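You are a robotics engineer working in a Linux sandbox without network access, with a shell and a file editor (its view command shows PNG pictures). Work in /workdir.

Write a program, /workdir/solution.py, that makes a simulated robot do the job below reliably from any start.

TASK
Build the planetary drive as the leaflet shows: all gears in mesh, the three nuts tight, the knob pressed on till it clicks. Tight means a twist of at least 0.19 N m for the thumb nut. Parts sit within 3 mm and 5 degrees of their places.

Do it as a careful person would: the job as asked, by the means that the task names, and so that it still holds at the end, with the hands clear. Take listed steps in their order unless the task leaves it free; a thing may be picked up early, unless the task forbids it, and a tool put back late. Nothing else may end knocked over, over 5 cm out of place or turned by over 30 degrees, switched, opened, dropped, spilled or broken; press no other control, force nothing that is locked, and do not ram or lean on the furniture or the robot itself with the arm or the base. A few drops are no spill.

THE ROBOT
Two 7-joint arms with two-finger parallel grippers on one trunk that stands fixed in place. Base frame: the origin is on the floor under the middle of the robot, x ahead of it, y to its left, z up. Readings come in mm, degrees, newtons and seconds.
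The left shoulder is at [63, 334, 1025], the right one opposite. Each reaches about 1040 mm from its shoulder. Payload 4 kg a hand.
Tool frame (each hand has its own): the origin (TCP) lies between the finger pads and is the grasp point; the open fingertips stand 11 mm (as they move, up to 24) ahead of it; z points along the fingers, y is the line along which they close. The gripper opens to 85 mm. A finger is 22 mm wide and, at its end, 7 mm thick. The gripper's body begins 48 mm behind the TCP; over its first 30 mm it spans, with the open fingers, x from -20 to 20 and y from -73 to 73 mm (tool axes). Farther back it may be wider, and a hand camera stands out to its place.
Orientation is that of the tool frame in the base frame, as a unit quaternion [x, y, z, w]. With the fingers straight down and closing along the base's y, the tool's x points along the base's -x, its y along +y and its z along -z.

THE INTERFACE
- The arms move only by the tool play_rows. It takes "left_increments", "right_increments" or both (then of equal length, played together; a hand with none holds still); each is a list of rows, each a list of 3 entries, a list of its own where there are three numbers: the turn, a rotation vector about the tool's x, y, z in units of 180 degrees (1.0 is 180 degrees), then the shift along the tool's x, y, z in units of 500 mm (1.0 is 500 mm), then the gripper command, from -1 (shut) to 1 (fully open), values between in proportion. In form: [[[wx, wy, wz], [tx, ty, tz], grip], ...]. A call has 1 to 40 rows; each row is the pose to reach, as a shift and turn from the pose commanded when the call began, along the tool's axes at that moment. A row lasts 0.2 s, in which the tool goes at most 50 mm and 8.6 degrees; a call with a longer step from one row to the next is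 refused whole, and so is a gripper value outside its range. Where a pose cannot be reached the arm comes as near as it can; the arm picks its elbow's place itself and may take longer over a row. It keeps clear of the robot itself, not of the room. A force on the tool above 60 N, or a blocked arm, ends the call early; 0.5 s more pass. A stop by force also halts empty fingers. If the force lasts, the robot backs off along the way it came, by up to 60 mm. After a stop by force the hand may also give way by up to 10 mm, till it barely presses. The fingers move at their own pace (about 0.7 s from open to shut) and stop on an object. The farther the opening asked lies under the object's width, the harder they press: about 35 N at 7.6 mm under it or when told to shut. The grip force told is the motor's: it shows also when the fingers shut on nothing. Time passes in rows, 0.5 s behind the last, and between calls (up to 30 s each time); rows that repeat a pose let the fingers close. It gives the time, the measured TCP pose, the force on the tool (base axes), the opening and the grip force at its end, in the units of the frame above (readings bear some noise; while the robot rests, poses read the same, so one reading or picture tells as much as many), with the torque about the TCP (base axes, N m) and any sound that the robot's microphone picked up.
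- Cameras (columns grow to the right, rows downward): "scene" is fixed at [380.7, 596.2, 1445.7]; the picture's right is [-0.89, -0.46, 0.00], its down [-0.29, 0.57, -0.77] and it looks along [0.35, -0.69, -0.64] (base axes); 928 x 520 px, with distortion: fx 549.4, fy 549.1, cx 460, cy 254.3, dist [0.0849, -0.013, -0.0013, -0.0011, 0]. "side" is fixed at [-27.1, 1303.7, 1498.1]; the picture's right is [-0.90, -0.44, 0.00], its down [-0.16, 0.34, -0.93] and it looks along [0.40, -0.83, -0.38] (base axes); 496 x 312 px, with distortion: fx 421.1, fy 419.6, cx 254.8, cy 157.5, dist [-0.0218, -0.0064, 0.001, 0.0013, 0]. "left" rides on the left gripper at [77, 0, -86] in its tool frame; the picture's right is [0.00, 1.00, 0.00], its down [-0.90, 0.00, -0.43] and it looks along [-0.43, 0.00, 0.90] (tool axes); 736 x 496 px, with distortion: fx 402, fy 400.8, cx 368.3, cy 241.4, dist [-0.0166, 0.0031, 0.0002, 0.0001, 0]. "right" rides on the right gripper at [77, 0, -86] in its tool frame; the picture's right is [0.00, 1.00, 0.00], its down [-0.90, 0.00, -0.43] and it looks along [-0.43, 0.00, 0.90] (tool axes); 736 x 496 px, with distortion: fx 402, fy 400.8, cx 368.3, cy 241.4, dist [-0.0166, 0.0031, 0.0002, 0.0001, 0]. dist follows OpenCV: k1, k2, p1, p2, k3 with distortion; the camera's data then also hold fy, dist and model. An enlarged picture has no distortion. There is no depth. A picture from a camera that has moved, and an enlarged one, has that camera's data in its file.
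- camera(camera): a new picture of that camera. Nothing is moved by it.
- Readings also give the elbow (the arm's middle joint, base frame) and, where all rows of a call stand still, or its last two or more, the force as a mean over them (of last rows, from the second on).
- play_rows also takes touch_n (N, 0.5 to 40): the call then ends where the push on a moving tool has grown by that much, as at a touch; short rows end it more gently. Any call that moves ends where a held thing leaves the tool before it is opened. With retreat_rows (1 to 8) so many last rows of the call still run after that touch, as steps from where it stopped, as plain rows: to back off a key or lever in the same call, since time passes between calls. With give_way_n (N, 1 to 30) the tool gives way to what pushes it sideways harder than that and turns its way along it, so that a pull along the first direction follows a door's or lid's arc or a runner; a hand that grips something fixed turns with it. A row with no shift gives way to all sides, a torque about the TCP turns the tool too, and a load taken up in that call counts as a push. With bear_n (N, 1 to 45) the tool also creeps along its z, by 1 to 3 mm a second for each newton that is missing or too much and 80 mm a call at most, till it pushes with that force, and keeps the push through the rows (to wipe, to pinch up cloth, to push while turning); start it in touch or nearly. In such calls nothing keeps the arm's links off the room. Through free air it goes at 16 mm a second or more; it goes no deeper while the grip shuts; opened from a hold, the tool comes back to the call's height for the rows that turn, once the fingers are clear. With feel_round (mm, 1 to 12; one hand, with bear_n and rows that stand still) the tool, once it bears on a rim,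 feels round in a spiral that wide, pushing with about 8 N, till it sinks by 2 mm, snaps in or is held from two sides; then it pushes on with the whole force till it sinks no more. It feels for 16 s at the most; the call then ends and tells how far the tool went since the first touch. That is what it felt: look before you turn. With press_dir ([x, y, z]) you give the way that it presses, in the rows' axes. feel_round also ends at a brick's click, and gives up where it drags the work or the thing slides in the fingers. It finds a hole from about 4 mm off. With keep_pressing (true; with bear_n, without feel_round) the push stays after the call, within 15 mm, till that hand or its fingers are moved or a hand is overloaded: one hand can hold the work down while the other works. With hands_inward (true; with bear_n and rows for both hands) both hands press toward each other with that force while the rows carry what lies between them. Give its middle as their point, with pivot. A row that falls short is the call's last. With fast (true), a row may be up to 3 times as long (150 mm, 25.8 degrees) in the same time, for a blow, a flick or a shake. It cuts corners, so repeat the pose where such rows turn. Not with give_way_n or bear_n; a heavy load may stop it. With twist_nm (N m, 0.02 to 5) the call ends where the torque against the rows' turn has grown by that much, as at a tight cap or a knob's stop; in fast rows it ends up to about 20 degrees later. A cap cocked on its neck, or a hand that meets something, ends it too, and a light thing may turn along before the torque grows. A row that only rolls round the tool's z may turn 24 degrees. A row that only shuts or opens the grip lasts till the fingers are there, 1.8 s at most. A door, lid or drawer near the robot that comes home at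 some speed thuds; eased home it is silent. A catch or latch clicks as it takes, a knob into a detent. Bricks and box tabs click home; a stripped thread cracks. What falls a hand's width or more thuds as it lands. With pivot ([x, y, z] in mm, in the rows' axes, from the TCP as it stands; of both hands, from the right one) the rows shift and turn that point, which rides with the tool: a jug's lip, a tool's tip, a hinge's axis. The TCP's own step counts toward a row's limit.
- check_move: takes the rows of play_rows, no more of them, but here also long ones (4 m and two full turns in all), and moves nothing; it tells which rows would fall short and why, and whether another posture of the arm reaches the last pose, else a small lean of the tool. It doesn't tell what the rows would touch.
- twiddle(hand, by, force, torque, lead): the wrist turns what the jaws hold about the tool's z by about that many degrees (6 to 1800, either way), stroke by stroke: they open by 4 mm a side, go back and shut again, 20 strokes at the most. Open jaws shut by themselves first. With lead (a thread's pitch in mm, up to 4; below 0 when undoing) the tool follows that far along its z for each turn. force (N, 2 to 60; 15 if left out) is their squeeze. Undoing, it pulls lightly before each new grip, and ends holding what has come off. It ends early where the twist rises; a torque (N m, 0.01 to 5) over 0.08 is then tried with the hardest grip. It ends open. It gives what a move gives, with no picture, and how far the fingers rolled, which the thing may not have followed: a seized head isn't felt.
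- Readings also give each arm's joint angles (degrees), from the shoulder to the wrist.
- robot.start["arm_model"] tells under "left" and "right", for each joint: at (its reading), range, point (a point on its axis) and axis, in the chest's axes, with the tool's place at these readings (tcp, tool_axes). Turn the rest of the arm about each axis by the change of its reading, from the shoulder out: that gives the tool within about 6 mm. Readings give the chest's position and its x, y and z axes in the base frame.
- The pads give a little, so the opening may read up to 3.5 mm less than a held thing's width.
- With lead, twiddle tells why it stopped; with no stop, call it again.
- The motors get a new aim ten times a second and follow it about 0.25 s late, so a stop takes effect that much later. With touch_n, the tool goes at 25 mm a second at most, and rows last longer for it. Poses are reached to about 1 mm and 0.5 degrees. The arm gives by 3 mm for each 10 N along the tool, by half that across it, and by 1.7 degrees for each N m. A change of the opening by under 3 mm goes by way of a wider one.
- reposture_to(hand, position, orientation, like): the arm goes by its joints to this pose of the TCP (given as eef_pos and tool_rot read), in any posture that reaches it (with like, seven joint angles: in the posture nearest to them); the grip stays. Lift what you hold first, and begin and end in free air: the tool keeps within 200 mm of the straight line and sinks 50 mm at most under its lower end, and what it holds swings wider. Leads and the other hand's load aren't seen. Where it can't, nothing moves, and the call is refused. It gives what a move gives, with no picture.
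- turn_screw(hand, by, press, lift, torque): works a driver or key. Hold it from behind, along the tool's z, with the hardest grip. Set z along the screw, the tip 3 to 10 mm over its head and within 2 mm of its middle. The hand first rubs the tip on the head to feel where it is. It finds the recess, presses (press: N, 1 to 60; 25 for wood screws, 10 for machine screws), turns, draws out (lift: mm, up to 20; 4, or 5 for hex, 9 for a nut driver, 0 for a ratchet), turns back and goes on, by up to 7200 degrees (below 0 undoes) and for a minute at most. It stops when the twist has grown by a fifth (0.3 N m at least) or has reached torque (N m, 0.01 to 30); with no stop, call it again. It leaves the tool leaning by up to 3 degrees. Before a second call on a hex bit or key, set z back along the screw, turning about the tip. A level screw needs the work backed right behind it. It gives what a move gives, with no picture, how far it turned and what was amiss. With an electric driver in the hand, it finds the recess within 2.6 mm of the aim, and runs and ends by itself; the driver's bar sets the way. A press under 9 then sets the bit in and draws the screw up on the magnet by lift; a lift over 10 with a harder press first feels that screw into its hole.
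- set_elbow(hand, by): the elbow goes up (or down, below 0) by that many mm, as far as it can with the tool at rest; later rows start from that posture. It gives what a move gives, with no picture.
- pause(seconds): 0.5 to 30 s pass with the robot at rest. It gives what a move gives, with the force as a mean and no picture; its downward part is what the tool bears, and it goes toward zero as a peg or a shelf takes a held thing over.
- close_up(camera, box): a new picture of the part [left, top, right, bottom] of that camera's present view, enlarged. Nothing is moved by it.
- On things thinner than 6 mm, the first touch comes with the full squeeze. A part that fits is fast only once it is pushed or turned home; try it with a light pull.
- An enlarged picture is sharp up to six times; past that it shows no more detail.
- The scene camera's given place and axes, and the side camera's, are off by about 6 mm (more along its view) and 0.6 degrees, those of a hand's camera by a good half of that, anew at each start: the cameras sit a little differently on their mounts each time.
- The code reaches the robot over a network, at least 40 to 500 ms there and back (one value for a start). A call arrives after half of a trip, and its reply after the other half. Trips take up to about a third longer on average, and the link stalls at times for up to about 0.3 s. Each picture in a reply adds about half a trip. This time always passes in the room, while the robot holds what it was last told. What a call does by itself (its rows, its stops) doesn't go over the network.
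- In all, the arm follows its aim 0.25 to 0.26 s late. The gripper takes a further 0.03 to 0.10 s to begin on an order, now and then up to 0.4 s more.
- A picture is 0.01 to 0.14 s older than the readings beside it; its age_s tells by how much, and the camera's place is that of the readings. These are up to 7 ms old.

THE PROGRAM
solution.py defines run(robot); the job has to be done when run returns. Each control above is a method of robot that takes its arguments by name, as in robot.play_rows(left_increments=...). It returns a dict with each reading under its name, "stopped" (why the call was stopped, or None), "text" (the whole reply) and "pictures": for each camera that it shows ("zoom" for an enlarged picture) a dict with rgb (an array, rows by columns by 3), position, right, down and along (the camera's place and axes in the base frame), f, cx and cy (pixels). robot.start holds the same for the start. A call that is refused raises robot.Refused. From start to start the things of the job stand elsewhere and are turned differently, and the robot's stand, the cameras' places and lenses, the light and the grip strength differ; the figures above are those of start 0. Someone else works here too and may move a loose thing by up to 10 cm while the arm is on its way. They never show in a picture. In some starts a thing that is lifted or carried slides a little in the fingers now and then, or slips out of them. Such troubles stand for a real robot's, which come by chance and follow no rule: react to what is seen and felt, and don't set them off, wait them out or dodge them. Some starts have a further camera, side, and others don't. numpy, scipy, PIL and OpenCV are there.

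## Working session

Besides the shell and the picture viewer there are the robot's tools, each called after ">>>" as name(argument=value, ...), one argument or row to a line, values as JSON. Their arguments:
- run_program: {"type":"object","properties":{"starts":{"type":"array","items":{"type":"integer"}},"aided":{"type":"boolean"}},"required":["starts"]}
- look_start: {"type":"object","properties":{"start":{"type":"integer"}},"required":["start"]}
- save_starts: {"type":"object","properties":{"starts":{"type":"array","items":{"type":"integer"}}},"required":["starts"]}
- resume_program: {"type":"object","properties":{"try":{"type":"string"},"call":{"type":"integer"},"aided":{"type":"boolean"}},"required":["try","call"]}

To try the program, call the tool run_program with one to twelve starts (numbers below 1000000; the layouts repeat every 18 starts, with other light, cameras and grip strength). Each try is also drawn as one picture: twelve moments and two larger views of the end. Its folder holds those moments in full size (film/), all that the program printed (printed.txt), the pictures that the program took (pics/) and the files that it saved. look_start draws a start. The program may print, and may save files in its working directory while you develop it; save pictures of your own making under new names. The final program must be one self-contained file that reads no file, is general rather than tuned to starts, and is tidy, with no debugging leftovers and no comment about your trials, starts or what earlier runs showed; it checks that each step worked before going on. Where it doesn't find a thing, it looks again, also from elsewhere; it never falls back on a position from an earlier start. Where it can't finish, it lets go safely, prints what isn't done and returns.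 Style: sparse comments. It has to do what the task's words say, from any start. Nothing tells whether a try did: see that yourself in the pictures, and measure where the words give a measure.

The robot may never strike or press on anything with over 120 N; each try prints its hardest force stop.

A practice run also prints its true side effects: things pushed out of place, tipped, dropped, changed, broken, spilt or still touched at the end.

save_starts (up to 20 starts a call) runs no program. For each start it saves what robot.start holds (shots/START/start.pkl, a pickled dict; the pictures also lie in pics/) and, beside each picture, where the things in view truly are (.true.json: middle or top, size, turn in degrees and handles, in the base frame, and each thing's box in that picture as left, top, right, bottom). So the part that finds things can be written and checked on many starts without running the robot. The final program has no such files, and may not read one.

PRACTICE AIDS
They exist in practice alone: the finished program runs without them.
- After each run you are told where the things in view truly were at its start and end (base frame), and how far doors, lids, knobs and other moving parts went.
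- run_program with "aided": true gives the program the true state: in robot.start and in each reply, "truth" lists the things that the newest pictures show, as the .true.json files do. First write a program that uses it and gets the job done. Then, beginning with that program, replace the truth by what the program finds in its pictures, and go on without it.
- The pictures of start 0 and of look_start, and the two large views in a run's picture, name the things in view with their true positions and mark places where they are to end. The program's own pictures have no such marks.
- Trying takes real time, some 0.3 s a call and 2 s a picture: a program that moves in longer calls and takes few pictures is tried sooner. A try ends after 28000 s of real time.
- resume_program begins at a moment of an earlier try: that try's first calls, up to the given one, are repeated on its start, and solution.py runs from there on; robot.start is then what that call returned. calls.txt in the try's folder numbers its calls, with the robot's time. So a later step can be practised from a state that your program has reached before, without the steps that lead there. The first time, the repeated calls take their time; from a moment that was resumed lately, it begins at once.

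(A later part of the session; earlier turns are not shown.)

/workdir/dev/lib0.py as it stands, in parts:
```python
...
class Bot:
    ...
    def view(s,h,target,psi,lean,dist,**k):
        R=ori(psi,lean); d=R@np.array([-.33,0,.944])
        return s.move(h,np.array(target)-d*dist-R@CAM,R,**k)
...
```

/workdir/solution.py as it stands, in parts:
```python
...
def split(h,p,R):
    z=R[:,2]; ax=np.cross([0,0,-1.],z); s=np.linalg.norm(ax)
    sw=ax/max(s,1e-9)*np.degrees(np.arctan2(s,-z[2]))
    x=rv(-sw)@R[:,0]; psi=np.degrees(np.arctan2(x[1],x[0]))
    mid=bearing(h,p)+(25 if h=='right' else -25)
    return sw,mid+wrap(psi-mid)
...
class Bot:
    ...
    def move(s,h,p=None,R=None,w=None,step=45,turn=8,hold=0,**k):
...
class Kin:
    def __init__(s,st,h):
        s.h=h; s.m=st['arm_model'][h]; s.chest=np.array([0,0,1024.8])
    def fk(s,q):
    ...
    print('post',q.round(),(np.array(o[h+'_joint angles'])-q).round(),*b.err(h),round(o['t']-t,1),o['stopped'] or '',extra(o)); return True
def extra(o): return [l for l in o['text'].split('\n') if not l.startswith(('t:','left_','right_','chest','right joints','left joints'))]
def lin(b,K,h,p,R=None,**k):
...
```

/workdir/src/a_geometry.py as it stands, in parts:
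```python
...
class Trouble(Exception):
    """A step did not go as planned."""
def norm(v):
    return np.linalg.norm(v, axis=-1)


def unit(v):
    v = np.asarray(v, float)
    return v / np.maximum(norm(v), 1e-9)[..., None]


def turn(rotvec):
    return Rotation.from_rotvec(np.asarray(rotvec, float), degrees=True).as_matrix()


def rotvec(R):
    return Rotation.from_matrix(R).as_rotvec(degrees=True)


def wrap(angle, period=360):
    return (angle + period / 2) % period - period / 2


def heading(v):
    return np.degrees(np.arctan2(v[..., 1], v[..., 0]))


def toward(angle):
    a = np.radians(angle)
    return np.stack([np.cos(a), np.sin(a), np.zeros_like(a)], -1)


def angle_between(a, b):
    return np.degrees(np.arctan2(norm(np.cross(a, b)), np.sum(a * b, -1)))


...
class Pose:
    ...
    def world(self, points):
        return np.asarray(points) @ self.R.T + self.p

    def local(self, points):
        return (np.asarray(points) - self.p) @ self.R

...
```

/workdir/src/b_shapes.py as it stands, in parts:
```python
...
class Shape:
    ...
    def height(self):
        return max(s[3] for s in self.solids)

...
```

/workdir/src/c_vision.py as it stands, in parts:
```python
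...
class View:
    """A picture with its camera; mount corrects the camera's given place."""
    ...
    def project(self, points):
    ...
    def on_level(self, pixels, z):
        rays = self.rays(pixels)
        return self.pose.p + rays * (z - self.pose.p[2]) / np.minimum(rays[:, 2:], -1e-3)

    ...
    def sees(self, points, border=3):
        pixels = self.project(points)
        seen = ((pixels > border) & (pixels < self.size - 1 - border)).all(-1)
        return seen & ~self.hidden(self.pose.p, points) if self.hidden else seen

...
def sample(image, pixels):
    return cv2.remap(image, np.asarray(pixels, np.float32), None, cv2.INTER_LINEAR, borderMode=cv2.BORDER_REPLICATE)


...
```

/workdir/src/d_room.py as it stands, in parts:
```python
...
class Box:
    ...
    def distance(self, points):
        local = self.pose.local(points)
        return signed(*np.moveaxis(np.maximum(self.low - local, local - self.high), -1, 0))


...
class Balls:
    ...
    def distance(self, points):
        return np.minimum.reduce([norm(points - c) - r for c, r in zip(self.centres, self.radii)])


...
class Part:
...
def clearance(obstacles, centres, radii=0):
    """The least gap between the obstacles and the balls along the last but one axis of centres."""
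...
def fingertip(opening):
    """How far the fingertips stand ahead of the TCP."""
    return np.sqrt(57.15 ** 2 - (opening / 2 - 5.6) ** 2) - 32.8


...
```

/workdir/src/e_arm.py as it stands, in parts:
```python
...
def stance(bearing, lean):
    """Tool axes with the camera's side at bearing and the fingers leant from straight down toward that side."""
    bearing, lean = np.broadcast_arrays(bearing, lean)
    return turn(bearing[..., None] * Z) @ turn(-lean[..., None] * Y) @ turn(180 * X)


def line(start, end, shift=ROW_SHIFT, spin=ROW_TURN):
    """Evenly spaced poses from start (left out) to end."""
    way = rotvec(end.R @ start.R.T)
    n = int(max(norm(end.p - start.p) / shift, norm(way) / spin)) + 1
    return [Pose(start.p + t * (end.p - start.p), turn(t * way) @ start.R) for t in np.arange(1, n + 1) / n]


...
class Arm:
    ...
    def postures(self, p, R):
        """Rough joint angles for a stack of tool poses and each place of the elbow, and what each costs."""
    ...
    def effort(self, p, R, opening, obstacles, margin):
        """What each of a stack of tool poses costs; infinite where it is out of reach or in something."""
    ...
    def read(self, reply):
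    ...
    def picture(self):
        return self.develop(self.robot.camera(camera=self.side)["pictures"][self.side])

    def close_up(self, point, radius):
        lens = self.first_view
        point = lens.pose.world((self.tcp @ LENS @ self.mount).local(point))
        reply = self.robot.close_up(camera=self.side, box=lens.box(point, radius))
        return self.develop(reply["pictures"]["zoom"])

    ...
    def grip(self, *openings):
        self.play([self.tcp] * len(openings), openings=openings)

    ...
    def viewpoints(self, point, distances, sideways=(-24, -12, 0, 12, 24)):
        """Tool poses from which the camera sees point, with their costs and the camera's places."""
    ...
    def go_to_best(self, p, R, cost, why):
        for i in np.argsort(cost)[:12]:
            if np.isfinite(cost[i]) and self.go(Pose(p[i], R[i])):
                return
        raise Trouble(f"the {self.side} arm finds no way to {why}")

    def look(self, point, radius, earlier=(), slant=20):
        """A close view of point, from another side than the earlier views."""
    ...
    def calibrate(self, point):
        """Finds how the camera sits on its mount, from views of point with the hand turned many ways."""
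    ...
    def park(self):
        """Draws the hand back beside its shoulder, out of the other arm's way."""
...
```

View /workdir/tmp/a.png

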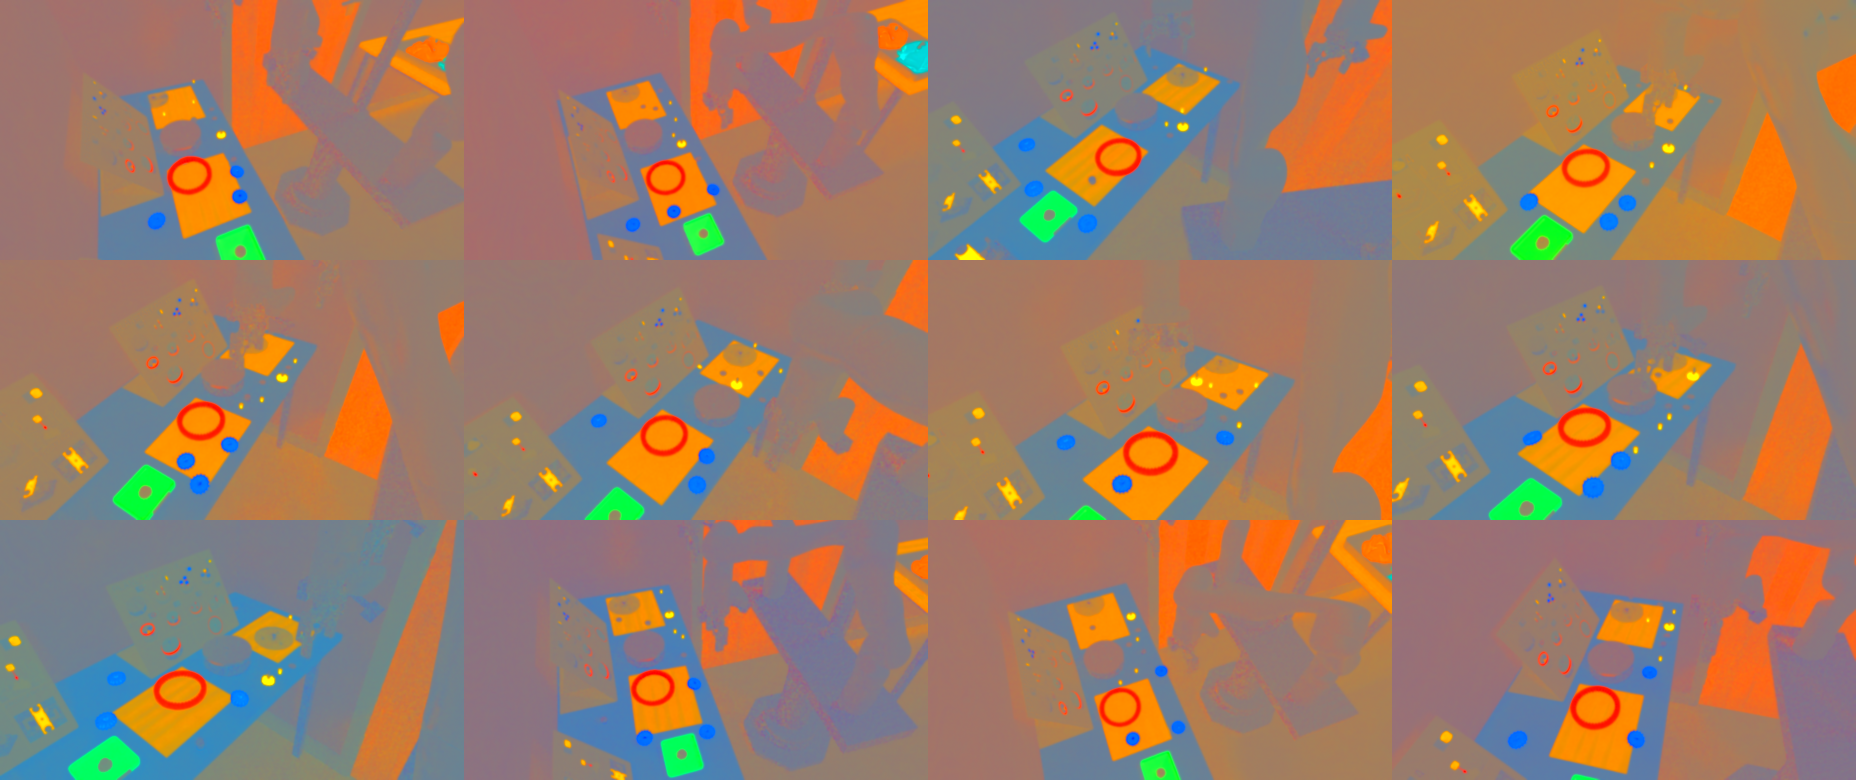

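```bash
cd /workdir; cat > src/f_survey.py <<'E'
# ---------------------------------------------------------------- the bench and what lies on it

def chroma(view, blur=1.5):
    """Log ratios red/green and blue/green, which shadows leave alone, and the log brightness."""
    logs = np.log(cv2.GaussianBlur(view.rgb.astype(np.float32), (0, 0), blur) + 3)
    return np.dstack([logs[..., 0] - logs[..., 1], logs[..., 2] - logs[..., 1], logs[..., 1]])


def bench_colour(colours):
    """The bench's colour among samples of chroma: the bluest that is common."""
    counts, *edges = np.histogram2d(colours[:, 0], colours[:, 1], 60, [[-0.6, 0.6]] * 2)
    counts = cv2.GaussianBlur(counts, (0, 0), 1)
    peaks = np.argwhere((counts == cv2.dilate(counts, np.ones((5, 5)))) & (counts >= 0.08 * counts.max()))
    peak = peaks[(peaks[:, 1] - peaks[:, 0]).argmax()]
    return np.median(colours[norm(colours[:, :2] - edges[0][peak] - 0.01) < 0.07], 0)


def disc(radius):
    return cv2.getStructuringElement(cv2.MORPH_ELLIPSE, (2 * int(radius) + 1,) * 2)


def opened(mask, radius):
    return cv2.morphologyEx(mask.astype(np.uint8), cv2.MORPH_OPEN, disc(radius)) > 0


def grown(mask, radius):
    return cv2.dilate(mask.astype(np.uint8), disc(radius)) > 0


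def blobs(mask, least=1):
    """The connected patches of a mask, the largest first."""
    _, labels, stats, _ = cv2.connectedComponentsWithStats(mask.astype(np.uint8))
    return [labels == i + 1 for i in np.argsort(-stats[1:, 4]) if stats[i + 1, 4] >= least]


def grid(frame, low, high, cell):
    u, v = np.meshgrid(*(np.arange(a, b, cell) for a, b in zip(low, high)), indexing="ij")
    return frame.world(np.dstack([u, v, np.zeros_like(u)]))


class Room:
    """The bench's frame has its origin at the front right corner, x toward the back wall and y to the left."""

    def __init__(self):
        self.parts, self.furniture = [], []

    @property
    def level(self):
        return self.bench.p[2]

    @property
    def open_air(self):
        return self.bench.world([0, 450, 250])

    @property
    def fixtures(self):
        far = 3000
        return [Box(self.bench, (-10, -far, -far), (far, far, 0)), Box(self.bench, (-far,) * 3, (far, 0, far)),
                Box(self.bench, (self.depth, -far, -far), (far,) * 3),
                Box(Pose(np.zeros(3)), (-100, -420, 0), (130, 420, 900))] + self.furniture

    def sketch(self, view):
        """A first idea of the bench, from a fixed camera; the ring's size gives its height."""
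        colours = chroma(view)
        reds = blobs(opened(colours[..., 0] - np.median(colours[..., 0]) > 0.75, 1), 300)
        if not reds:
            raise Trouble("the ring gear is not in sight")
        rim = view.on_level(np.argwhere(reds[0])[:, ::-1], 0)
        width = np.ptp(rim @ unit(np.cross(Z, rim.mean(0) - view.pose.p)))
        ring = view.pose.p + (rim.mean(0) - view.pose.p) * 2 * RING.radius / width - 18 * Z
        cells = grid(Pose(ring), (-900, -900), (900, 900), 4)
        seen, plan = view.sees(cells), sample(colours, view.project(cells))
        close = seen & (norm(cells - ring) < 300)
        plan -= bench_colour(plan[close])
        blue = opened(seen & (norm(plan[..., :2]) < 0.11) & (plan[..., 2] > -0.8), 1)
        top = next(patch for patch in blobs(grown(blue | (seen & (plan[..., 1] < -0.4) & (plan[..., 2] > -0.7)), 2))
                   if (patch & close).any()) & blue
        soft = cv2.GaussianBlur(top.astype(np.float32), (0, 0), 3)
        slope = (np.gradient(soft, axis=0) + 1j * np.gradient(soft, axis=1))[~grown(~seen, 8)]
        votes = [np.sum(abs(slope) * np.exp(-(wrap(np.angle(slope, True) - a, 90) / 3) ** 2)) for a in range(90)]
        R = turn((heading(ring) + wrap(np.argmax(votes) - heading(ring), 90)) * Z)
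        low, high = np.percentile(cells[top] @ R, [0.3, 99.7], axis=0)
        self.bench, self.depth = Pose(R @ low, R), high[0] - low[0]
        slope = self.bench @ Pose(0.55 * self.depth * X, turn(-55 * Y))
        self.furniture = [Box(self.bench, (0, 0, 0), (self.depth, 3000, 110)), Box(slope, (0, 0, -500), (500, 3000, 0))]
        return ring


E
cat > dev/truth.py <<'E'
def truth_of(s):
    T={}
    for f in glob.glob(f'/workdir/shots/{s%18}/pics/*.true.json'):
        for t in json.load(open(f))['things']: T[(t['name'],tuple(t['centre']))]=t
    return list(T.values())
E
cat > dev/an5.py <<'E'
exec(open('/workdir/dev/common.py').read()+open('/workdir/dev/truth.py').read())
for s in range(18):
    d=pickle.load(open(f'shots/{s}/start.pkl','rb')); v=View(d['pictures']['scene'])
    r=Room(); ring=r.sketch(v); T=truth_of(s); g=lambda n:np.array([t['centre'] for t in T if t['name']==n][0])
    P=r.bench.local([t['centre'] for t in T if t['name'] in('brass bush','planet gear','thumb nut','hand knob','sun gear')])
    print(s,ring-g('ring gear')+15*Z,r.bench.p,round(r.bench.yaw),round(r.depth),r.bench.local(g('drive base'))[:2].round(),P.min(0)[:2].round(),P.max(0)[:2].round())
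E
python3 dev/an5.py
```

```text
0 [  3.75  -3.28 -23.48] [ 514.75 -544.28  716.52] 0 540 [206. 442.] [13. 30.] [365. 783.]
1 [  3.31  -4.8  -16.68] [ 275.31 -549.8   723.32] 0 772 [457. 440.] [282.  38.] [606. 757.]
2 [  4.21   0.51 -31.57] [ 515.21 -488.49  708.43] 0 540 [221. 415.] [ 38. 150.] [377. 783.]
3 [  1.92  -5.05 -13.49] [ 508.92 -557.05  726.51] 0 548 [208. 448.] [53. 44.] [317. 829.]
4 [  3.69  -9.22 -15.19] [716.69  64.78 724.81] 45 546 [234. 455.] [48. 42.] [451. 889.]
5 [ 1.62  6.   -8.  ] [ 510.62 -534.    732.  ] 0 540 [220. 440.] [ 26. 158.] [378. 791.]
6 [ 6.26 -8.67 -9.93] [ 510.26 -510.67  730.07] 0 552 [191. 445.] [36. 50.] [398. 853.]
7 [  1.16  -7.11 -30.81] [ 516.16 -497.11  709.19] 0 536 [214. 440.] [21. 33.] [468. 807.]
8 [-9.27 -3.72 -8.05] [ 497.73 -549.72  731.95] 0 544 [235. 440.] [54. 50.] [226. 822.]
9 [ -2.71   9.12 -13.04] [ 508.29 -630.88  726.96] 0 540 [152. 425.] [13. 26.] [448. 702.]
10 [  2.6  -16.59 -14.71] [743.61 -47.62 725.29] 44 540 [232. 454.] [66. 70.] [430. 768.]
11 [-2.4   5.61 -9.92] [ 508.6  -617.39  730.08] 0 536 [177. 450.] [ 26. 115.] [445. 863.]
12 [  0.36   7.76 -13.56] [ 508.36 -487.24  726.44] 0 548 [202. 433.] [ 37. 203.] [324. 770.]
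13 [ 14.51  -3.31 -16.37] [ 516.51 -531.31  723.63] 0 560 [209. 414.] [31. 38.] [411. 816.]
14 [ -5.74 -10.63  -4.08] [ 508.26 -553.63  735.92] 0 528 [203. 457.] [37. 82.] [389. 859.]
15 [  5.33  -6.2  -22.61] [ 516.33 -496.2   717.39] 0 532 [220. 422.] [ 20. 228.] [224. 781.]
16 [ -0.53  -2.56 -19.28] [ 507.47 -547.56  720.72] 0 548 [219. 441.] [24. 97.] [363. 849.]
17 [ -6.13 -15.42  -7.85] [ 508.87 -563.42  732.15] 0 532 [222. 470.] [42. 52.] [414. 801.]
```

```bash
cd /workdir; python3 - <<'E'
s=open('src/f_survey.py').read()
s=s.replace('''        rim = view.on_level(np.argwhere(reds[0])[:, ::-1], 0)
''','''        crisp = reds[0] & (chroma(view, 0.7)[..., 0] > np.median(colours[reds[0], 0]) - 0.35)
        rim = view.on_level(np.argwhere(crisp)[:, ::-1], 0)
''')
a=s.index("        blue = opened(seen"); b=s.index("        soft = ")
s=s[:a]+'''        blue = opened(seen & (norm(plan[..., :2]) < 0.09) & (plan[..., 2] > -0.7), 1)
        joined = blobs(grown(blue | (seen & (plan[..., 1] < -0.4) & (plan[..., 2] > -0.7)), 1))
        top = max(joined, key=lambda patch: np.sum(patch & close)) & blue
'''+s[b:]
s=s.replace('''        low, high = np.percentile(cells[top] @ R, [0.3, 99.7], axis=0)
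''','''        spots = cells[top] @ R
        _, row, counts = np.unique(spots[:, 0] // 16, return_inverse=True, return_counts=True)
        low, high = np.percentile(spots[counts[row] > 0.08 * counts.max()], [0.4, 99.6], axis=0)
''')
open('src/f_survey.py','w').write(s)
E
python3 dev/an5.py | cut -c1-80
cat > dev/e3.py <<'E'
import pickle,time
def pack(arm,v): return dict(rgb=cv2.imencode('.png',v.rgb)[1],given=(v.given.p,v.given.R),pose=(v.pose.p,v.pose.R),focal=v.focal,centre=v.centre,dist=v.dist,side=arm.side,width=arm.width)
def run(robot):
    np.set_printoptions(precision=2,suppress=True,linewidth=200)
    room=Room(); ring=room.sketch(View(robot.start['pictures']['scene']))
    arms=[Arm(robot,s,room) for s in('left','right')]; arms[0].other,arms[1].other=arms[1],arms[0]
    D=dict(survey=[],close=[],cloud=[],truth=robot.start['truth'],bench=(room.bench.p,room.bench.R),depth=room.depth)
    shapes={s.name:s for s in(BASE,BUSH,PLANET,SUN,RING,COVER,NUT,KNOB)}
    near=lambda p:min(arms,key=lambda a:norm(a.shoulder-p))
    try:
        arms[1].park()
        for arm in arms:
            t=time.time()
            target=room.bench.world([270,440+(90 if arm.side=='left' else -30),30])
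            if norm(target-arm.shoulder)>900: continue
            solo=norm(target-arm.other.shoulder)>1000
            views,cloud=arm.calibrate(target); print(arm.side,len(views),arm.mount.p,rotvec(arm.mount.R),np.mean(arm.offsets,0),np.std(arm.offsets,0),arm.reply['t'],round(time.time()-t))
            D['cloud'].append(cloud); D['survey']+=[pack(arm,v) for v in views]
            for u,v in [(100,130),(400,120),(100,400),(100,700),(400,760),(200,900)]:
                pt=room.bench.world([u,v,0])
                if near(pt) is arm or solo:
                    p,R,cost,eyes=arm.viewpoints(pt,(330,400),(-12,0,12)); cost+=(angle_between(eyes-pt,Z)/15)**2
                    try: arm.go_to_best(p,R,cost,'x'); D['survey'].append(pack(arm,arm.picture()))
                    except Trouble as e: print(u,v,e)
            old=room.furniture
            room.furniture=[Box(room.bench,(0,0,0),(room.depth,3000,45)),Box(room.bench@Pose(325*X,turn(-55*Y)),(0,190,-500),(500,650,0)),Box(room.bench@Pose(300*X,turn(-55*Y)),(0,850,-500),(500,1650,0))]
            room.parts=[Part(BASE,Pose(np.array(t['centre'])+20*Z)) for t in D['truth'] if t['name']=='drive base']
            for t in sorted([t for t in D['truth'] if t['name'] in shapes],key=lambda t:room.bench.local(t['centre'])[1]):
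                pt=np.array(t['centre'])
                if near(pt) is arm or solo or t['name']=='drive base':
                    s=shapes[t['name']]; V=[]
                    if s is BASE: pt=pt+20*Z
                    try:
                        for k in range(3 if t['tilt'] or s is BASE else 2): V.append(arm.look(pt,min(s.radius,60)+14,V,slant=35 if s is BASE else 22))
                    except Trouble as e: print(t['name'],pt,e)
                    D['close'].append((t,[pack(arm,v) for v in V]))
            print('done',arm.reply['t'],[l for l in arm.reply['text'].split('\n') if 'so far' in l]); arm.park(); room.furniture=old
    finally: pickle.dump(D,open('data.pkl','wb'))
E
cat src/*.py dev/e3.py > solution.py
```

```text
0 [  3.75  -3.28 -23.48] [ 518.75 -536.28  716.52] 0 536 [202. 434.] [ 9. 22.] [
1 [  3.31  -4.8  -16.68] [ 515.31 -549.8   723.32] 0 532 [217. 440.] [42. 38.] [
2 [  4.21   0.51 -31.57] [ 515.21 -484.49  708.43] 0 532 [221. 411.] [ 38. 146.]
3 [  1.92  -5.05 -13.49] [ 508.92 -553.05  726.51] 0 540 [208. 444.] [53. 40.] [
4 [  3.69  -9.22 -15.19] [714.69  66.78 724.81] 45 543 [234. 452.] [48. 40.] [45
5 [ 1.62  6.   -8.  ] [ 514.62 -530.    732.  ] 0 536 [216. 436.] [ 22. 154.] [3
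6 [ 6.26 -8.67 -9.93] [ 510.26 -506.67  730.07] 0 548 [191. 441.] [36. 46.] [398
7 [  1.16  -7.11 -30.81] [ 516.16 -493.11  709.19] 0 532 [214. 436.] [21. 29.] [
8 [-9.27 -3.72 -8.05] [ 501.73 -545.72  731.95] 0 536 [231. 436.] [50. 46.] [222
9 [ -2.71   9.12 -13.04] [ 512.29 -626.88  726.96] 0 536 [148. 421.] [ 9. 22.] [
10 [  2.6  -16.59 -14.71] [751.6  -42.59 725.29] 45 540 [231. 452.] [64. 70.] [4
11 [-2.4   5.61 -9.92] [ 512.6  -610.17  730.08] 0 532 [173. 443.] [ 22. 108.] [
12 [  0.36   7.76 -13.56] [ 508.36 -483.24  726.44] 0 544 [202. 429.] [ 37. 199.
13 [ 14.51  -3.31 -16.37] [ 516.51 -523.31  723.63] 0 556 [209. 406.] [31. 30.] 
14 [ -5.74 -10.63  -4.08] [ 508.26 -549.63  735.92] 0 505 [203. 453.] [37. 78.] 
15 [  5.33  -6.2  -22.61] [ 516.33 -492.2   717.39] 0 532 [220. 418.] [ 20. 224.
16 [ -0.53  -2.56 -19.28] [ 507.47 -543.56  720.72] 0 544 [219. 437.] [24. 93.] 
17 [ -6.13 -15.42  -7.85] [ 508.87 -559.42  732.15] 0 528 [222. 466.] [42. 48.] 
```

>>> run_program(
  starts=[1],
  aided=true,
)

```text
start 1: the program ran to its end; ended at 191 s after 111 calls; force stops 0; side effects: none; picture: runs/005_start1/film.png
truly, at the start (base frame, mm): drive base middle [732.0, -110.0, 783.0], turned -90.0 degrees; brass bush middle [622.0, -336.0, 756.0], turned -23.0 degrees; planet gear middle [881.0, 183.0, 747.0], turned -8.0 degrees; brass bush middle [573.0, -512.0, 748.0], turned -25.0 degrees; planet gear middle [584.0, 111.0, 753.0], turned 0.0 degrees; brass bush middle [768.0, -299.0, 756.0], turned 135.0 degrees; planet gear middle [614.0, 207.0, 755.0], turned -157.0 degrees; sun gear middle [572.0, -90.0, 762.0], turned -147.0 degrees; ring gear middle [744.0, 63.0, 755.0], turned 176.0 degrees; gear cover middle [793.0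, -435.0, 756.0], turned 93.0 degrees; thumb nut middle [557.0, -258.0, 747.0], turned 167.0 degrees; thumb nut middle [565.0, -192.0, 747.0], turned -114.0 degrees; thumb nut middle [655.0, -218.0, 751.0], turned 16.0 degrees; hand knob middle [573.0, 54.0, 750.0], turned -174.0 degrees; sun gear board middle [707.0, -355.0, 744.0], turned -90.0 degrees; ring gear board middle [707.0, 135.0, 744.0], turned -90.0 degrees
truly, at the end (base frame, mm): drive base middle [732.0, -110.0, 783.0], turned -90.0 degrees; brass bush middle [622.0, -336.0, 756.0], turned -23.0 degrees; planet gear middle [881.0, 183.0, 747.0], turned -8.0 degrees; brass bush middle [573.0, -512.0, 748.0], turned -25.0 degrees; planet gear middle [584.0, 111.0, 753.0], turned 0.0 degrees; brass bush middle [768.0, -299.0, 756.0], turned 135.0 degrees; planet gear middle [614.0, 207.0, 755.0], turned -157.0 degrees; sun gear middle [572.0, -90.0, 762.0], turned -147.0 degrees; ring gear middle [744.0, 63.0, 755.0], turned 176.0 degrees; gear cover middle [793.0, -435.0, 756.0], turned 93.0 degrees; thumb nut middle [557.0, -258.0, 747.0], turned 167.0 degrees; thumb nut middle [565.0, -192.0, 747.0], turned -114.0 degrees; thumb nut middle [655.0, -218.0, 751.0], turned 16.0 degrees; hand knob middle [573.0, 54.0, 750.0], turned -174.0 degrees; knurled nut middle [636.0, 550.0, 830.0], turned -90.0 degrees; sun gear board middle [707.0, -355.0, 744.0], turned -90.0 degrees
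left 8 [-1.54 -2.28 -2.97] [ 0.11  0.16 -0.19] [0.25 0.31 1.52] [0.2  0.29 0.2 ] 50.0 22
done 94.1 []
right 6 [ 2.51  0.52 -2.73] [-0.02 -0.01 -0.13] [ 0.1  -0.1   1.05] [0.13 0.24 0.13] 130.8 18
done 187.7 []
```

```bash
cd /workdir; cut -d' ' -f4 runs/005*/calls.txt | sort | uniq -c; df -h /workdir | tail -1; du -sh runs/005*
```

```text
     20 camera
     34 close_up
     55 play_rows
      2 reposture_to
/dev/vda        252G  1.6G   80G   2% /
49M	runs/005_start1
```

```bash
cd /workdir; cat > src/g_grasp.py <<'E'
# ---------------------------------------------------------------- grasps

@dataclass
class Grasp:
    arm: Arm
    tool: Pose      # in the part's frame
    width: float
    opening: float
    cost: float


def stack(poses):
    return np.array([pose.p for pose in poses]), np.array([pose.R for pose in poses])


def side_grips(shape, band, lean, floor):
    """Places (out, up) for the fingertips' middle that put a band between pads leant by lean, and their costs."""
    _, bottom, top = band
    out, up = np.array(list(product(np.arange(-9, 10, 1.5), np.arange(bottom - 6, top + 6, 1.)))).T
    sin, cos = np.sin(np.radians(lean)), np.cos(np.radians(lean))
    along = np.linspace(bottom, top, 20) - up[:, None]
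    x, z = along * sin - out[:, None] * cos, -along * cos - out[:, None] * sin
    held = np.clip(np.minimum(10.5 - abs(x), -z) / 3, 0, 1).mean(1)
    good = (held * (top - bottom) > 4) & (up - 11 * abs(sin) >= floor)
    cost = 5 * (1 - held) ** 2 + (x.mean(1) / 16) ** 2 + (z.mean(1) / 60) ** 2
    return out[good], up[good], cost[good]


def grip_families(part, mounting):
    """Yields (tool axes, fingertip places, their costs, width, family) in the part's frame."""
    shape, up = part.shape, part.pose.R[2]
    for band in shape.bands[:1] if mounting else shape.bands:
        floor = max([top for _, r, _, top in shape.solids if r > band[0] + 2 and top <= band[1] + 1], default=0)
        if shape is RING:
            bearings = np.arange(0, 360, 2 * shape.period) + 90
        elif shape.teeth and band[0] > 20:
            bearings = np.arange(0, 360, shape.period / 2) + 90
        else:
            bearings = np.arange(0, 360, 15) + heading(up)
        for lean in range(0, 50, 8) if mounting else range(-176, 184, 8):
            out, rise, cost = side_grips(shape, band, lean, floor + 2.5 if mounting else -np.inf)
            for bearing, R, rim in zip(np.tile(bearings, 2), stance(np.tile(bearings, 2), lean),
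                                       np.repeat([-67.6, 67.6] if shape is RING else [0], len(bearings))):
                if len(cost) and R[:, 2] @ up < -0.35:
                    tips = out[:, None] * toward(bearing) + rise[:, None] * Z + rim * R[:, 1]
                    yield R, tips, cost, 2 * band[0], (lean, rim)
    if not mounting and abs(up[2]) < 0.5 and shape.height < 25:
        flat = unit(up * [1, 1, 0])
        for lean, side in product(range(-60, 61, 10), (-1, 1)):
            z = turn(lean * Z) @ -flat
            deep, off = np.array(list(product((2.5, 4, 6), (-6, -3, 0, 3, 6)))).T
            R = np.array([np.cross(side * Z, z), side * Z, z]).T
            tips = shape.height / 2 * Z + deep[:, None] * z + off[:, None] * R[:, 0]
            yield R, tips, 2 + 2 / deep + (off / 12) ** 2, shape.height, ("ends", lean)


def find_grasps(arm, part, mounting):
    """The best few grasps of each family that the arm can make without touching anything else."""
    obstacles, options = arm.obstacles(part), []
    near = [o for o in obstacles if o.distance(part.middle) < part.shape.radius + 40]
    for R, tips, cost, width, family in grip_families(part, mounting):
        for play in (5, 2.5):
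            corners = np.array(list(product((-11, 11), np.outer((-1, 1), (width / 2, width / 2 + play + 7)).flat, [0])))
            gap = clearance(near, part.pose.world(tips[:, None] + corners @ R.T))
            total = np.where(gap < 1.2, np.inf, cost + 1.5 * np.exp(1.2 - gap)) + (5 - play) / 3
            best = total.argmin()
            if np.isfinite(total[best]):
                tool = Pose(tips[best] - fingertip(width) * R[:, 2], R)
                options.append((family, Grasp(arm, tool, width, width + 2 * play, total[best])))
    for opening in {grasp.opening for _, grasp in options}:
        batch = [grasp for _, grasp in options if grasp.opening == opening]
        p, R = stack([part.pose @ grasp.tool for grasp in batch])
        costs = (arm.effort(p, R, opening, obstacles, 0.8) + arm.effort(p + 50 * Z, R, opening, obstacles, 1)) / 2
        for grasp, cost in zip(batch, costs):
            grasp.cost += cost
    families = {}
    for family, grasp in sorted(options, key=lambda option: option[1].cost):
        if np.isfinite(grasp.cost):
            families.setdefault(family, []).append(grasp)
    return [grasp for family in families.values() for grasp in family[:4]]


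def ways_to_put(arm, tool, opening, places):
    """Tool poses that put a part held by tool at each of the places, and their costs."""
    p, R = stack([place @ tool for place in places])
    obstacles = arm.obstacles()
    return p, R, (arm.effort(p, R, opening, obstacles, 0.8) + arm.postures(p + 50 * Z, R)[1].min(1)) / 2


E
cat > dev/e4lib.py <<'E'
import pickle,time
np.set_printoptions(precision=2,suppress=True,linewidth=200)
def extra(o): return [l for l in o['text'].split('\n') if not l.startswith(('t:','left_','right_','chest','right joints','left joints'))]
def loc(shape,p,views):
    r=[fit(shape,Pose(np.array(p,float),turn(Z*a)),views,free=UPRIGHT) for a in (np.arange(0,shape.period,4 if shape.teeth else 5) if shape.period else [0])]
    return max(r,key=lambda x:x[1])
def setup(robot):
    room=Room(); ring=room.sketch(View(robot.start['pictures']['scene']))
    arms=[Arm(robot,s,room) for s in('left','right')]; arms[0].other,arms[1].other=arms[1],arms[0]
    arms[1].park()
    for arm in arms:
        views,cloud=arm.calibrate(room.bench.world([270,440+(90 if arm.side=='left' else -30),30]))
        print(arm.side,arm.mount.p,rotvec(arm.mount.R),np.mean(arm.offsets,0))
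        if arm.side=='left': arm.park()
    room.bench=Pose(np.r_[room.bench.p[:2],741.2],room.bench.R)
    room.furniture=[Box(room.bench@Pose(325*X,turn(-55*Y)),(0,190,-500),(500,650,0)),Box(room.bench@Pose(300*X,turn(-55*Y)),(0,850,-500),(500,1650,0))]
    shapes={s.name:s for s in(BASE,BUSH,PLANET,SUN,RING,COVER,NUT,KNOB)}
    for t in robot.start['truth']:
        if 'board' in t['name']: room.furniture.append(Box(Pose(np.array(t['centre'])+1.2*Z,turn(t['yaw']*Z)),(-130,-110,-4),(130,110,4)))
        if t['name'] in shapes: room.parts.append(Part(shapes[t['name']],Pose(np.r_[t['centre'][:2],t['foot_top_z'][0]+1.2+57*(t['name']=='drive base')])))
    return room,arms
def measure(arm,part):
    V=[];s=part.shape
    for k in range(3 if s is BASE else 2): V.append(arm.look(part.middle,min(s.radius,50 if s is BASE else 75)+12,V,slant=35 if s is BASE else 22))
    part.pose,sc=loc(s,part.pose.p,V); print('located',arm.side,s.name,part.pose.p,round(part.pose.yaw,1),round(sc,2))
def put(arm,part,seat,above,press=4):
    s=part.shape
    places=[seat@Pose(np.zeros(3),turn(a*Z)) for a in np.arange(0,359.9,s.period or 15)]
    t=time.time(); G=find_grasps(arm,part,True)
    for g in G: g.cost+=ways_to_put(arm,g.tool,g.width+7,places)[2].min()+((angle_between(g.tool.axis,-Z)-20)/20)**2
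    g=min(G,key=lambda g:g.cost); T=part.pose@g.tool
    print('grasp',len(G),round(g.cost,2),round(angle_between(g.tool.axis,-Z)),round(heading(T.R[:,0])),g.tool.p,round(time.time()-t,1))
    arm.opening=g.opening; arm.room.parts.remove(part)
    assert arm.go(T+45*Z,[T]); arm.move(T+20*Z); arm.move(T,shift=8); print(' at',arm.tcp.p-T.p)
    arm.grip(g.width+3,g.width-1,0,0); print(' width',arm.width,arm.reply[arm.side+'_finger_force'],arm.force)
    arm.load=part; arm.hold=arm.tcp.inv()@part.pose; arm.room.parts.append(part)
    arm.move(arm.tcp+40*Z,shift=15)
    def inhand():
        v=arm.close_up((arm.tcp@arm.hold).at(s.height/2),min(s.radius,70)+8); g0=arm.tcp@arm.hold
        P,sc=fit(s,g0,[v]); print(' inhand',g0.local(P.p)@g0.R.T@arm.tcp.R,rotvec(P.R@g0.R.T)@arm.tcp.R,round(sc,2),'y',round(arm.tcp.local(P.at(s.height/2))[1],2)); arm.hold=arm.tcp.inv()@P; return P
    inhand()
    p,R,c=ways_to_put(arm,arm.hold.inv(),g.width+7,places); i=(c+norm(rotvec(R@arm.tcp.R.T))/200).argmin(); place=places[i]; T=Pose(p[i],R[i])
    assert arm.go(T+(above+12)*Z,[T])
    inhand(); arm.move(place@arm.hold.inv()+(above+3)*Z)
    for k in range(3):
        P=inhand(); e=P.p-place.p; print(' err',e,round(P.tilt,2),round(wrap(P.yaw-place.yaw),2))
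        if norm(e[:2])<.3: break
        arm.move(place@arm.hold.inv()+(above+3)*Z)
    if s in(NUT,KNOB): return g
    T=place@arm.hold.inv(); arm.play(line(arm.tcp,T+-2*Z,shift=2.5),touch_n=press)
    print(' down',arm.tcp.p-T.p,arm.force,arm.moment,extra(arm.reply))
    arm.grip(g.width-4,g.width+1,g.width+7); arm.load=None; part.pose=place; part.mounted=True
    arm.move(arm.tcp+50*Z,shift=15)
    v=arm.close_up(part.middle,min(s.radius,70)+10); P,sc=fit(s,place,[v],free=UPRIGHT); print(' seated',P.p-place.p,round(wrap(P.yaw-place.yaw),1),round(sc,2),arm.reply['t'])
    if s.teeth: part.pose=Pose(place.p,P.R)
def dump(room,arms,name):
    f=lambda P:[P.p.round(3).tolist(),rotvec(P.R).round(3).tolist()]
    open(name,'w').write('STATE='+repr(dict(t=arms[1].reply['t'],bench=f(room.bench),depth=float(room.depth),furn=[(f(b.pose),np.array(b.low).tolist(),np.array(b.high).tolist()) for b in room.furniture],parts=[(p.shape.name,f(p.pose),p.mounted) for p in room.parts],arms=[(f(a.mount),np.mean(a.offsets,0).tolist()) for a in arms]))+'\n')
def restore(robot):
    g=lambda a:Pose(np.array(a[0]),turn(a[1])); shapes={s.name:s for s in(BASE,BUSH,PLANET,SUN,RING,COVER,NUT,KNOB)}
    room=Room(); room.bench=g(STATE['bench']); room.depth=STATE['depth']; room.furniture=[Box(g(a),np.array(l),np.array(h)) for a,l,h in STATE['furn']]; room.parts=[Part(shapes[n],g(a),m) for n,a,m in STATE['parts']]
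    st=dict(robot.pause(seconds=.5)); st['arm_model']=robot.start.get('arm_model') or MODEL; st['pictures']={h:robot.camera(camera=h)['pictures'][h] for h in('left','right')}; robot.start=st
    arms=[Arm(robot,s,room) for s in('left','right')]; arms[0].other,arms[1].other=arms[1],arms[0]
    for a,(m,o) in zip(arms,STATE['arms']): a.mount=g(m); a.offsets=[np.array(o)]*20
    return room,arms
E
cat > dev/e4.py <<'E'
def run(robot):
    room,arms=setup(robot); L,Rt=arms
    get=lambda s:[p for p in room.parts if p.shape is s]
    base=get(BASE)[0]; measure(Rt,base); B=base.pose
    for part,stud in zip(get(BUSH),STUDS): measure(Rt,part); put(Rt,part,B@Pose(stud),30)
    Rt.park(); measure(L,base); B2=base.pose
    for part,stud in zip(get(PLANET),STUDS): measure(L,part); put(L,part,B2@Pose(stud),30)
    L.park(); part=get(SUN)[0]; measure(Rt,part); put(Rt,part,B,30); Rt.park()
    part=get(RING)[0]; measure(L,part); put(L,part,B2@Pose(np.zeros(3),turn(Z*180/42)),43); L.park(); base.pose=B
    part=get(COVER)[0]; measure(Rt,part); put(Rt,part,B+16*Z,28)
    dump(room,arms,'state.py')
E
cat src/*.py dev/e4lib.py dev/e4.py > solution.py
```

```text
(no output)
```

>>> run_program(
  starts=[15],
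  aided=true,
)

```text
start 15: the program ran to its end; ended at 487 s after 251 calls; force stops 0; side effects: none; picture: runs/006_start15/film.png
truly, at the start (base frame, mm): drive base middle [736.0, -74.0, 783.0], turned -89.0 degrees; brass bush middle [629.0, 7.0, 748.0], turned 111.0 degrees; planet gear middle [729.0, 269.0, 755.0], turned -125.0 degrees; brass bush middle [575.0, -138.0, 748.0], turned -6.0 degrees; planet gear middle [536.0, 44.0, 747.0], turned -49.0 degrees; brass bush middle [705.0, 36.0, 748.0], turned 110.0 degrees; planet gear middle [560.0, 285.0, 747.0], turned -174.0 degrees; sun gear middle [561.0, -268.0, 762.0], turned -161.0 degrees; ring gear middle [735.0, 138.0, 755.0], turned -90.0 degrees; gear cover middle [720.0, -400.0, 756.0], turned 135.0 degrees; thumb nut middle [618.0, -122.0, 747.0], turned -40.0 degrees; thumb nut middle [557.0, -180.0, 747.0], turned -89.0 degrees; thumb nut middle [740.0, -257.0, 755.0], turned -82.0 degrees; hand knob middle [571.0, -68.0, 750.0], turned 55.0 degrees; ring gear board middle [707.0, 185.0, 744.0], turned -90.0 degrees; new pinion middle [677.0, 410.0, 754.0], turned -90.0 degrees
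truly, at the end (base frame, mm): drive base middle [736.0, -74.0, 783.0], turned -89.0 degrees; brass bush middle [776.0, -73.0, 806.0], turned 13.0 degrees; planet gear middle [776.0, -73.0, 805.0], turned -71.0 degrees; brass bush middle [715.0, -39.0, 806.0], turned -7.0 degrees; planet gear middle [715.0, -39.0, 805.0], turned 26.0 degrees; brass bush middle [716.0, -109.0, 806.0], turned 112.0 degrees; planet gear middle [716.0, -109.0, 805.0], turned 121.0 degrees; sun gear middle [736.0, -74.0, 820.0], turned -120.0 degrees; ring gear middle [736.0, -75.0, 805.0], turned -46.0 degrees; gear cover middle [736.0, -74.0, 823.0], turned 151.0 degrees; thumb nut middle [618.0, -122.0, 747.0], turned -40.0 degrees; thumb nut middle [557.0, -180.0, 747.0], turned -89.0 degrees; thumb nut middle [740.0, -257.0, 755.0], turned -82.0 degrees; hand knob middle [571.0, -68.0, 750.0], turned 55.0 degrees; leaflet middle [950.0, -30.0, 873.0], turned -89.0 degrees; sun gear board middle [707.0, -305.0, 744.0], turned -90.0 degrees
 far along as the tool got"]
 seated [ 0.61 -0.97  2.83] -0.2 0.6 355.5
located right sun gear [ 561.49 -267.7   740.55] 19.2 0.61
grasp 28 0.52 24 -101 [ 1.2   2.08 44.24] 0.2
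 at [-0.83 -1.   -0.6 ]
 width 10.5 33.6 [-0.06 -0.1   0.23]
 inhand [ 0.56  0.69 -0.28] [-0.31  0.02 -0.46] 0.72 y 0.06
 inhand [ 0.49 -0.33 -0.92] [ 1.05 -0.38  0.68] 0.7 y 0.19
 inhand [-0.03 -0.04  0.  ] [0.03 0.02 0.03] 0.7 y 0.17
 err [ 0.81  0.65 32.81] 0.12 -0.01
 inhand [-0.   -0.   -0.04] [ 0.01 -0.09  0.03] 0.71 y 0.17
 err [-0.01  0.88 31.75] 0.14 -0.04
 inhand [-0.01 -0.02  0.06] [ 0.02  0.09 -0.  ] 0.7 y 0.17
 err [ 0.37 -0.2  33.  ] 0.14 -0.02
 down [-0.25  0.81 16.16] [0.5 0.3 0.6] [ 0.02  0.02 -0.02] ["stopped in row 9 (right hand): the force on the tool changed by as much as was asked; the commanded pose now lies on the row's line, as far along as the tool got"]
 seated [-0.2  -0.3   2.65] -0.4 0.77 399.2
located left ring gear [734.71 138.12 748.94] 4.3 0.76
grasp 56 1.5 16 -146 [-34.49  58.14  29.37] 0.5
 at [0.24 0.46 1.08]
 width 15.3 35.0 [0.05 0.08 0.37]
 inhand [ 0.94 -0.08  0.01] [-0.   -0.18  0.55] 0.84 y -67.83
 inhand [ 0.11  0.09 -0.18] [ 0.1  -0.06  0.24] 0.8 y -67.72
 inhand [ 0.02 -0.01  0.11] [-0.01  0.07  0.01] 0.81 y -67.73
 err [ 0.62  0.   46.26] 0.05 0.02
 inhand [ 0.    0.03 -0.05] [-0.03 -0.06 -0.03] 0.82 y -67.71
 err [-0.22  0.15 45.88] 0.09 0.02
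 down [-1.1  -0.54  0.99] [-0.4  0.5  1.2] [ 0.03  0.04 -0.03] ["stopped in row 20 (left hand): the force on the tool changed by as much as was asked; the commanded pose now lies on the row's line, as far along as the tool got"]
 seated [-1.13 -0.53  1.26] 0.3 0.69 444.8
located right gear cover [ 720.45 -400.18  749.82] 105.3 0.73
grasp 28 1.21 24 -45 [ 2.    1.15 33.33] 0.1
 at [-0.41 -0.1   0.85]
 width 22.2 33.8 [-0.09 -0.02 -0.01]
 inhand [-0.01  0.29 -0.8 ] [ 0.12 -0.57 -0.06] 0.91 y 0.12
 inhand [-0.04  0.02  0.11] [-0.14  0.18 -0.04] 0.92 y 0.13
 inhand [-0.03  0.01 -0.02] [0.03 0.06 0.02] 0.91 y 0.14
 err [-0.09 -0.29 31.36] 0.31 -0.05
 inhand [ 0.01 -0.   -0.  ] [-0.01 -0.05 -0.01] 0.92 y 0.14
 err [-0.32 -0.27 30.75] 0.3 -0.04
 inhand [-0.01 -0.    0.03] [-0.    0.06  0.01] 0.93 y 0.14
 err [-0.32  0.07 31.51] 0.22 -0.09
 down [-0.05 -0.06  1.83] [ 0.5  0.6 -0.2] [0.   0.01 0.03] ["stopped in row 14 (right hand): the force on the tool changed by as much as was asked; the commanded pose now lies on the row's line, as far along as the tool got"]
 seated [-0.1  -0.28  1.96] -0.1 0.94 486.7
```

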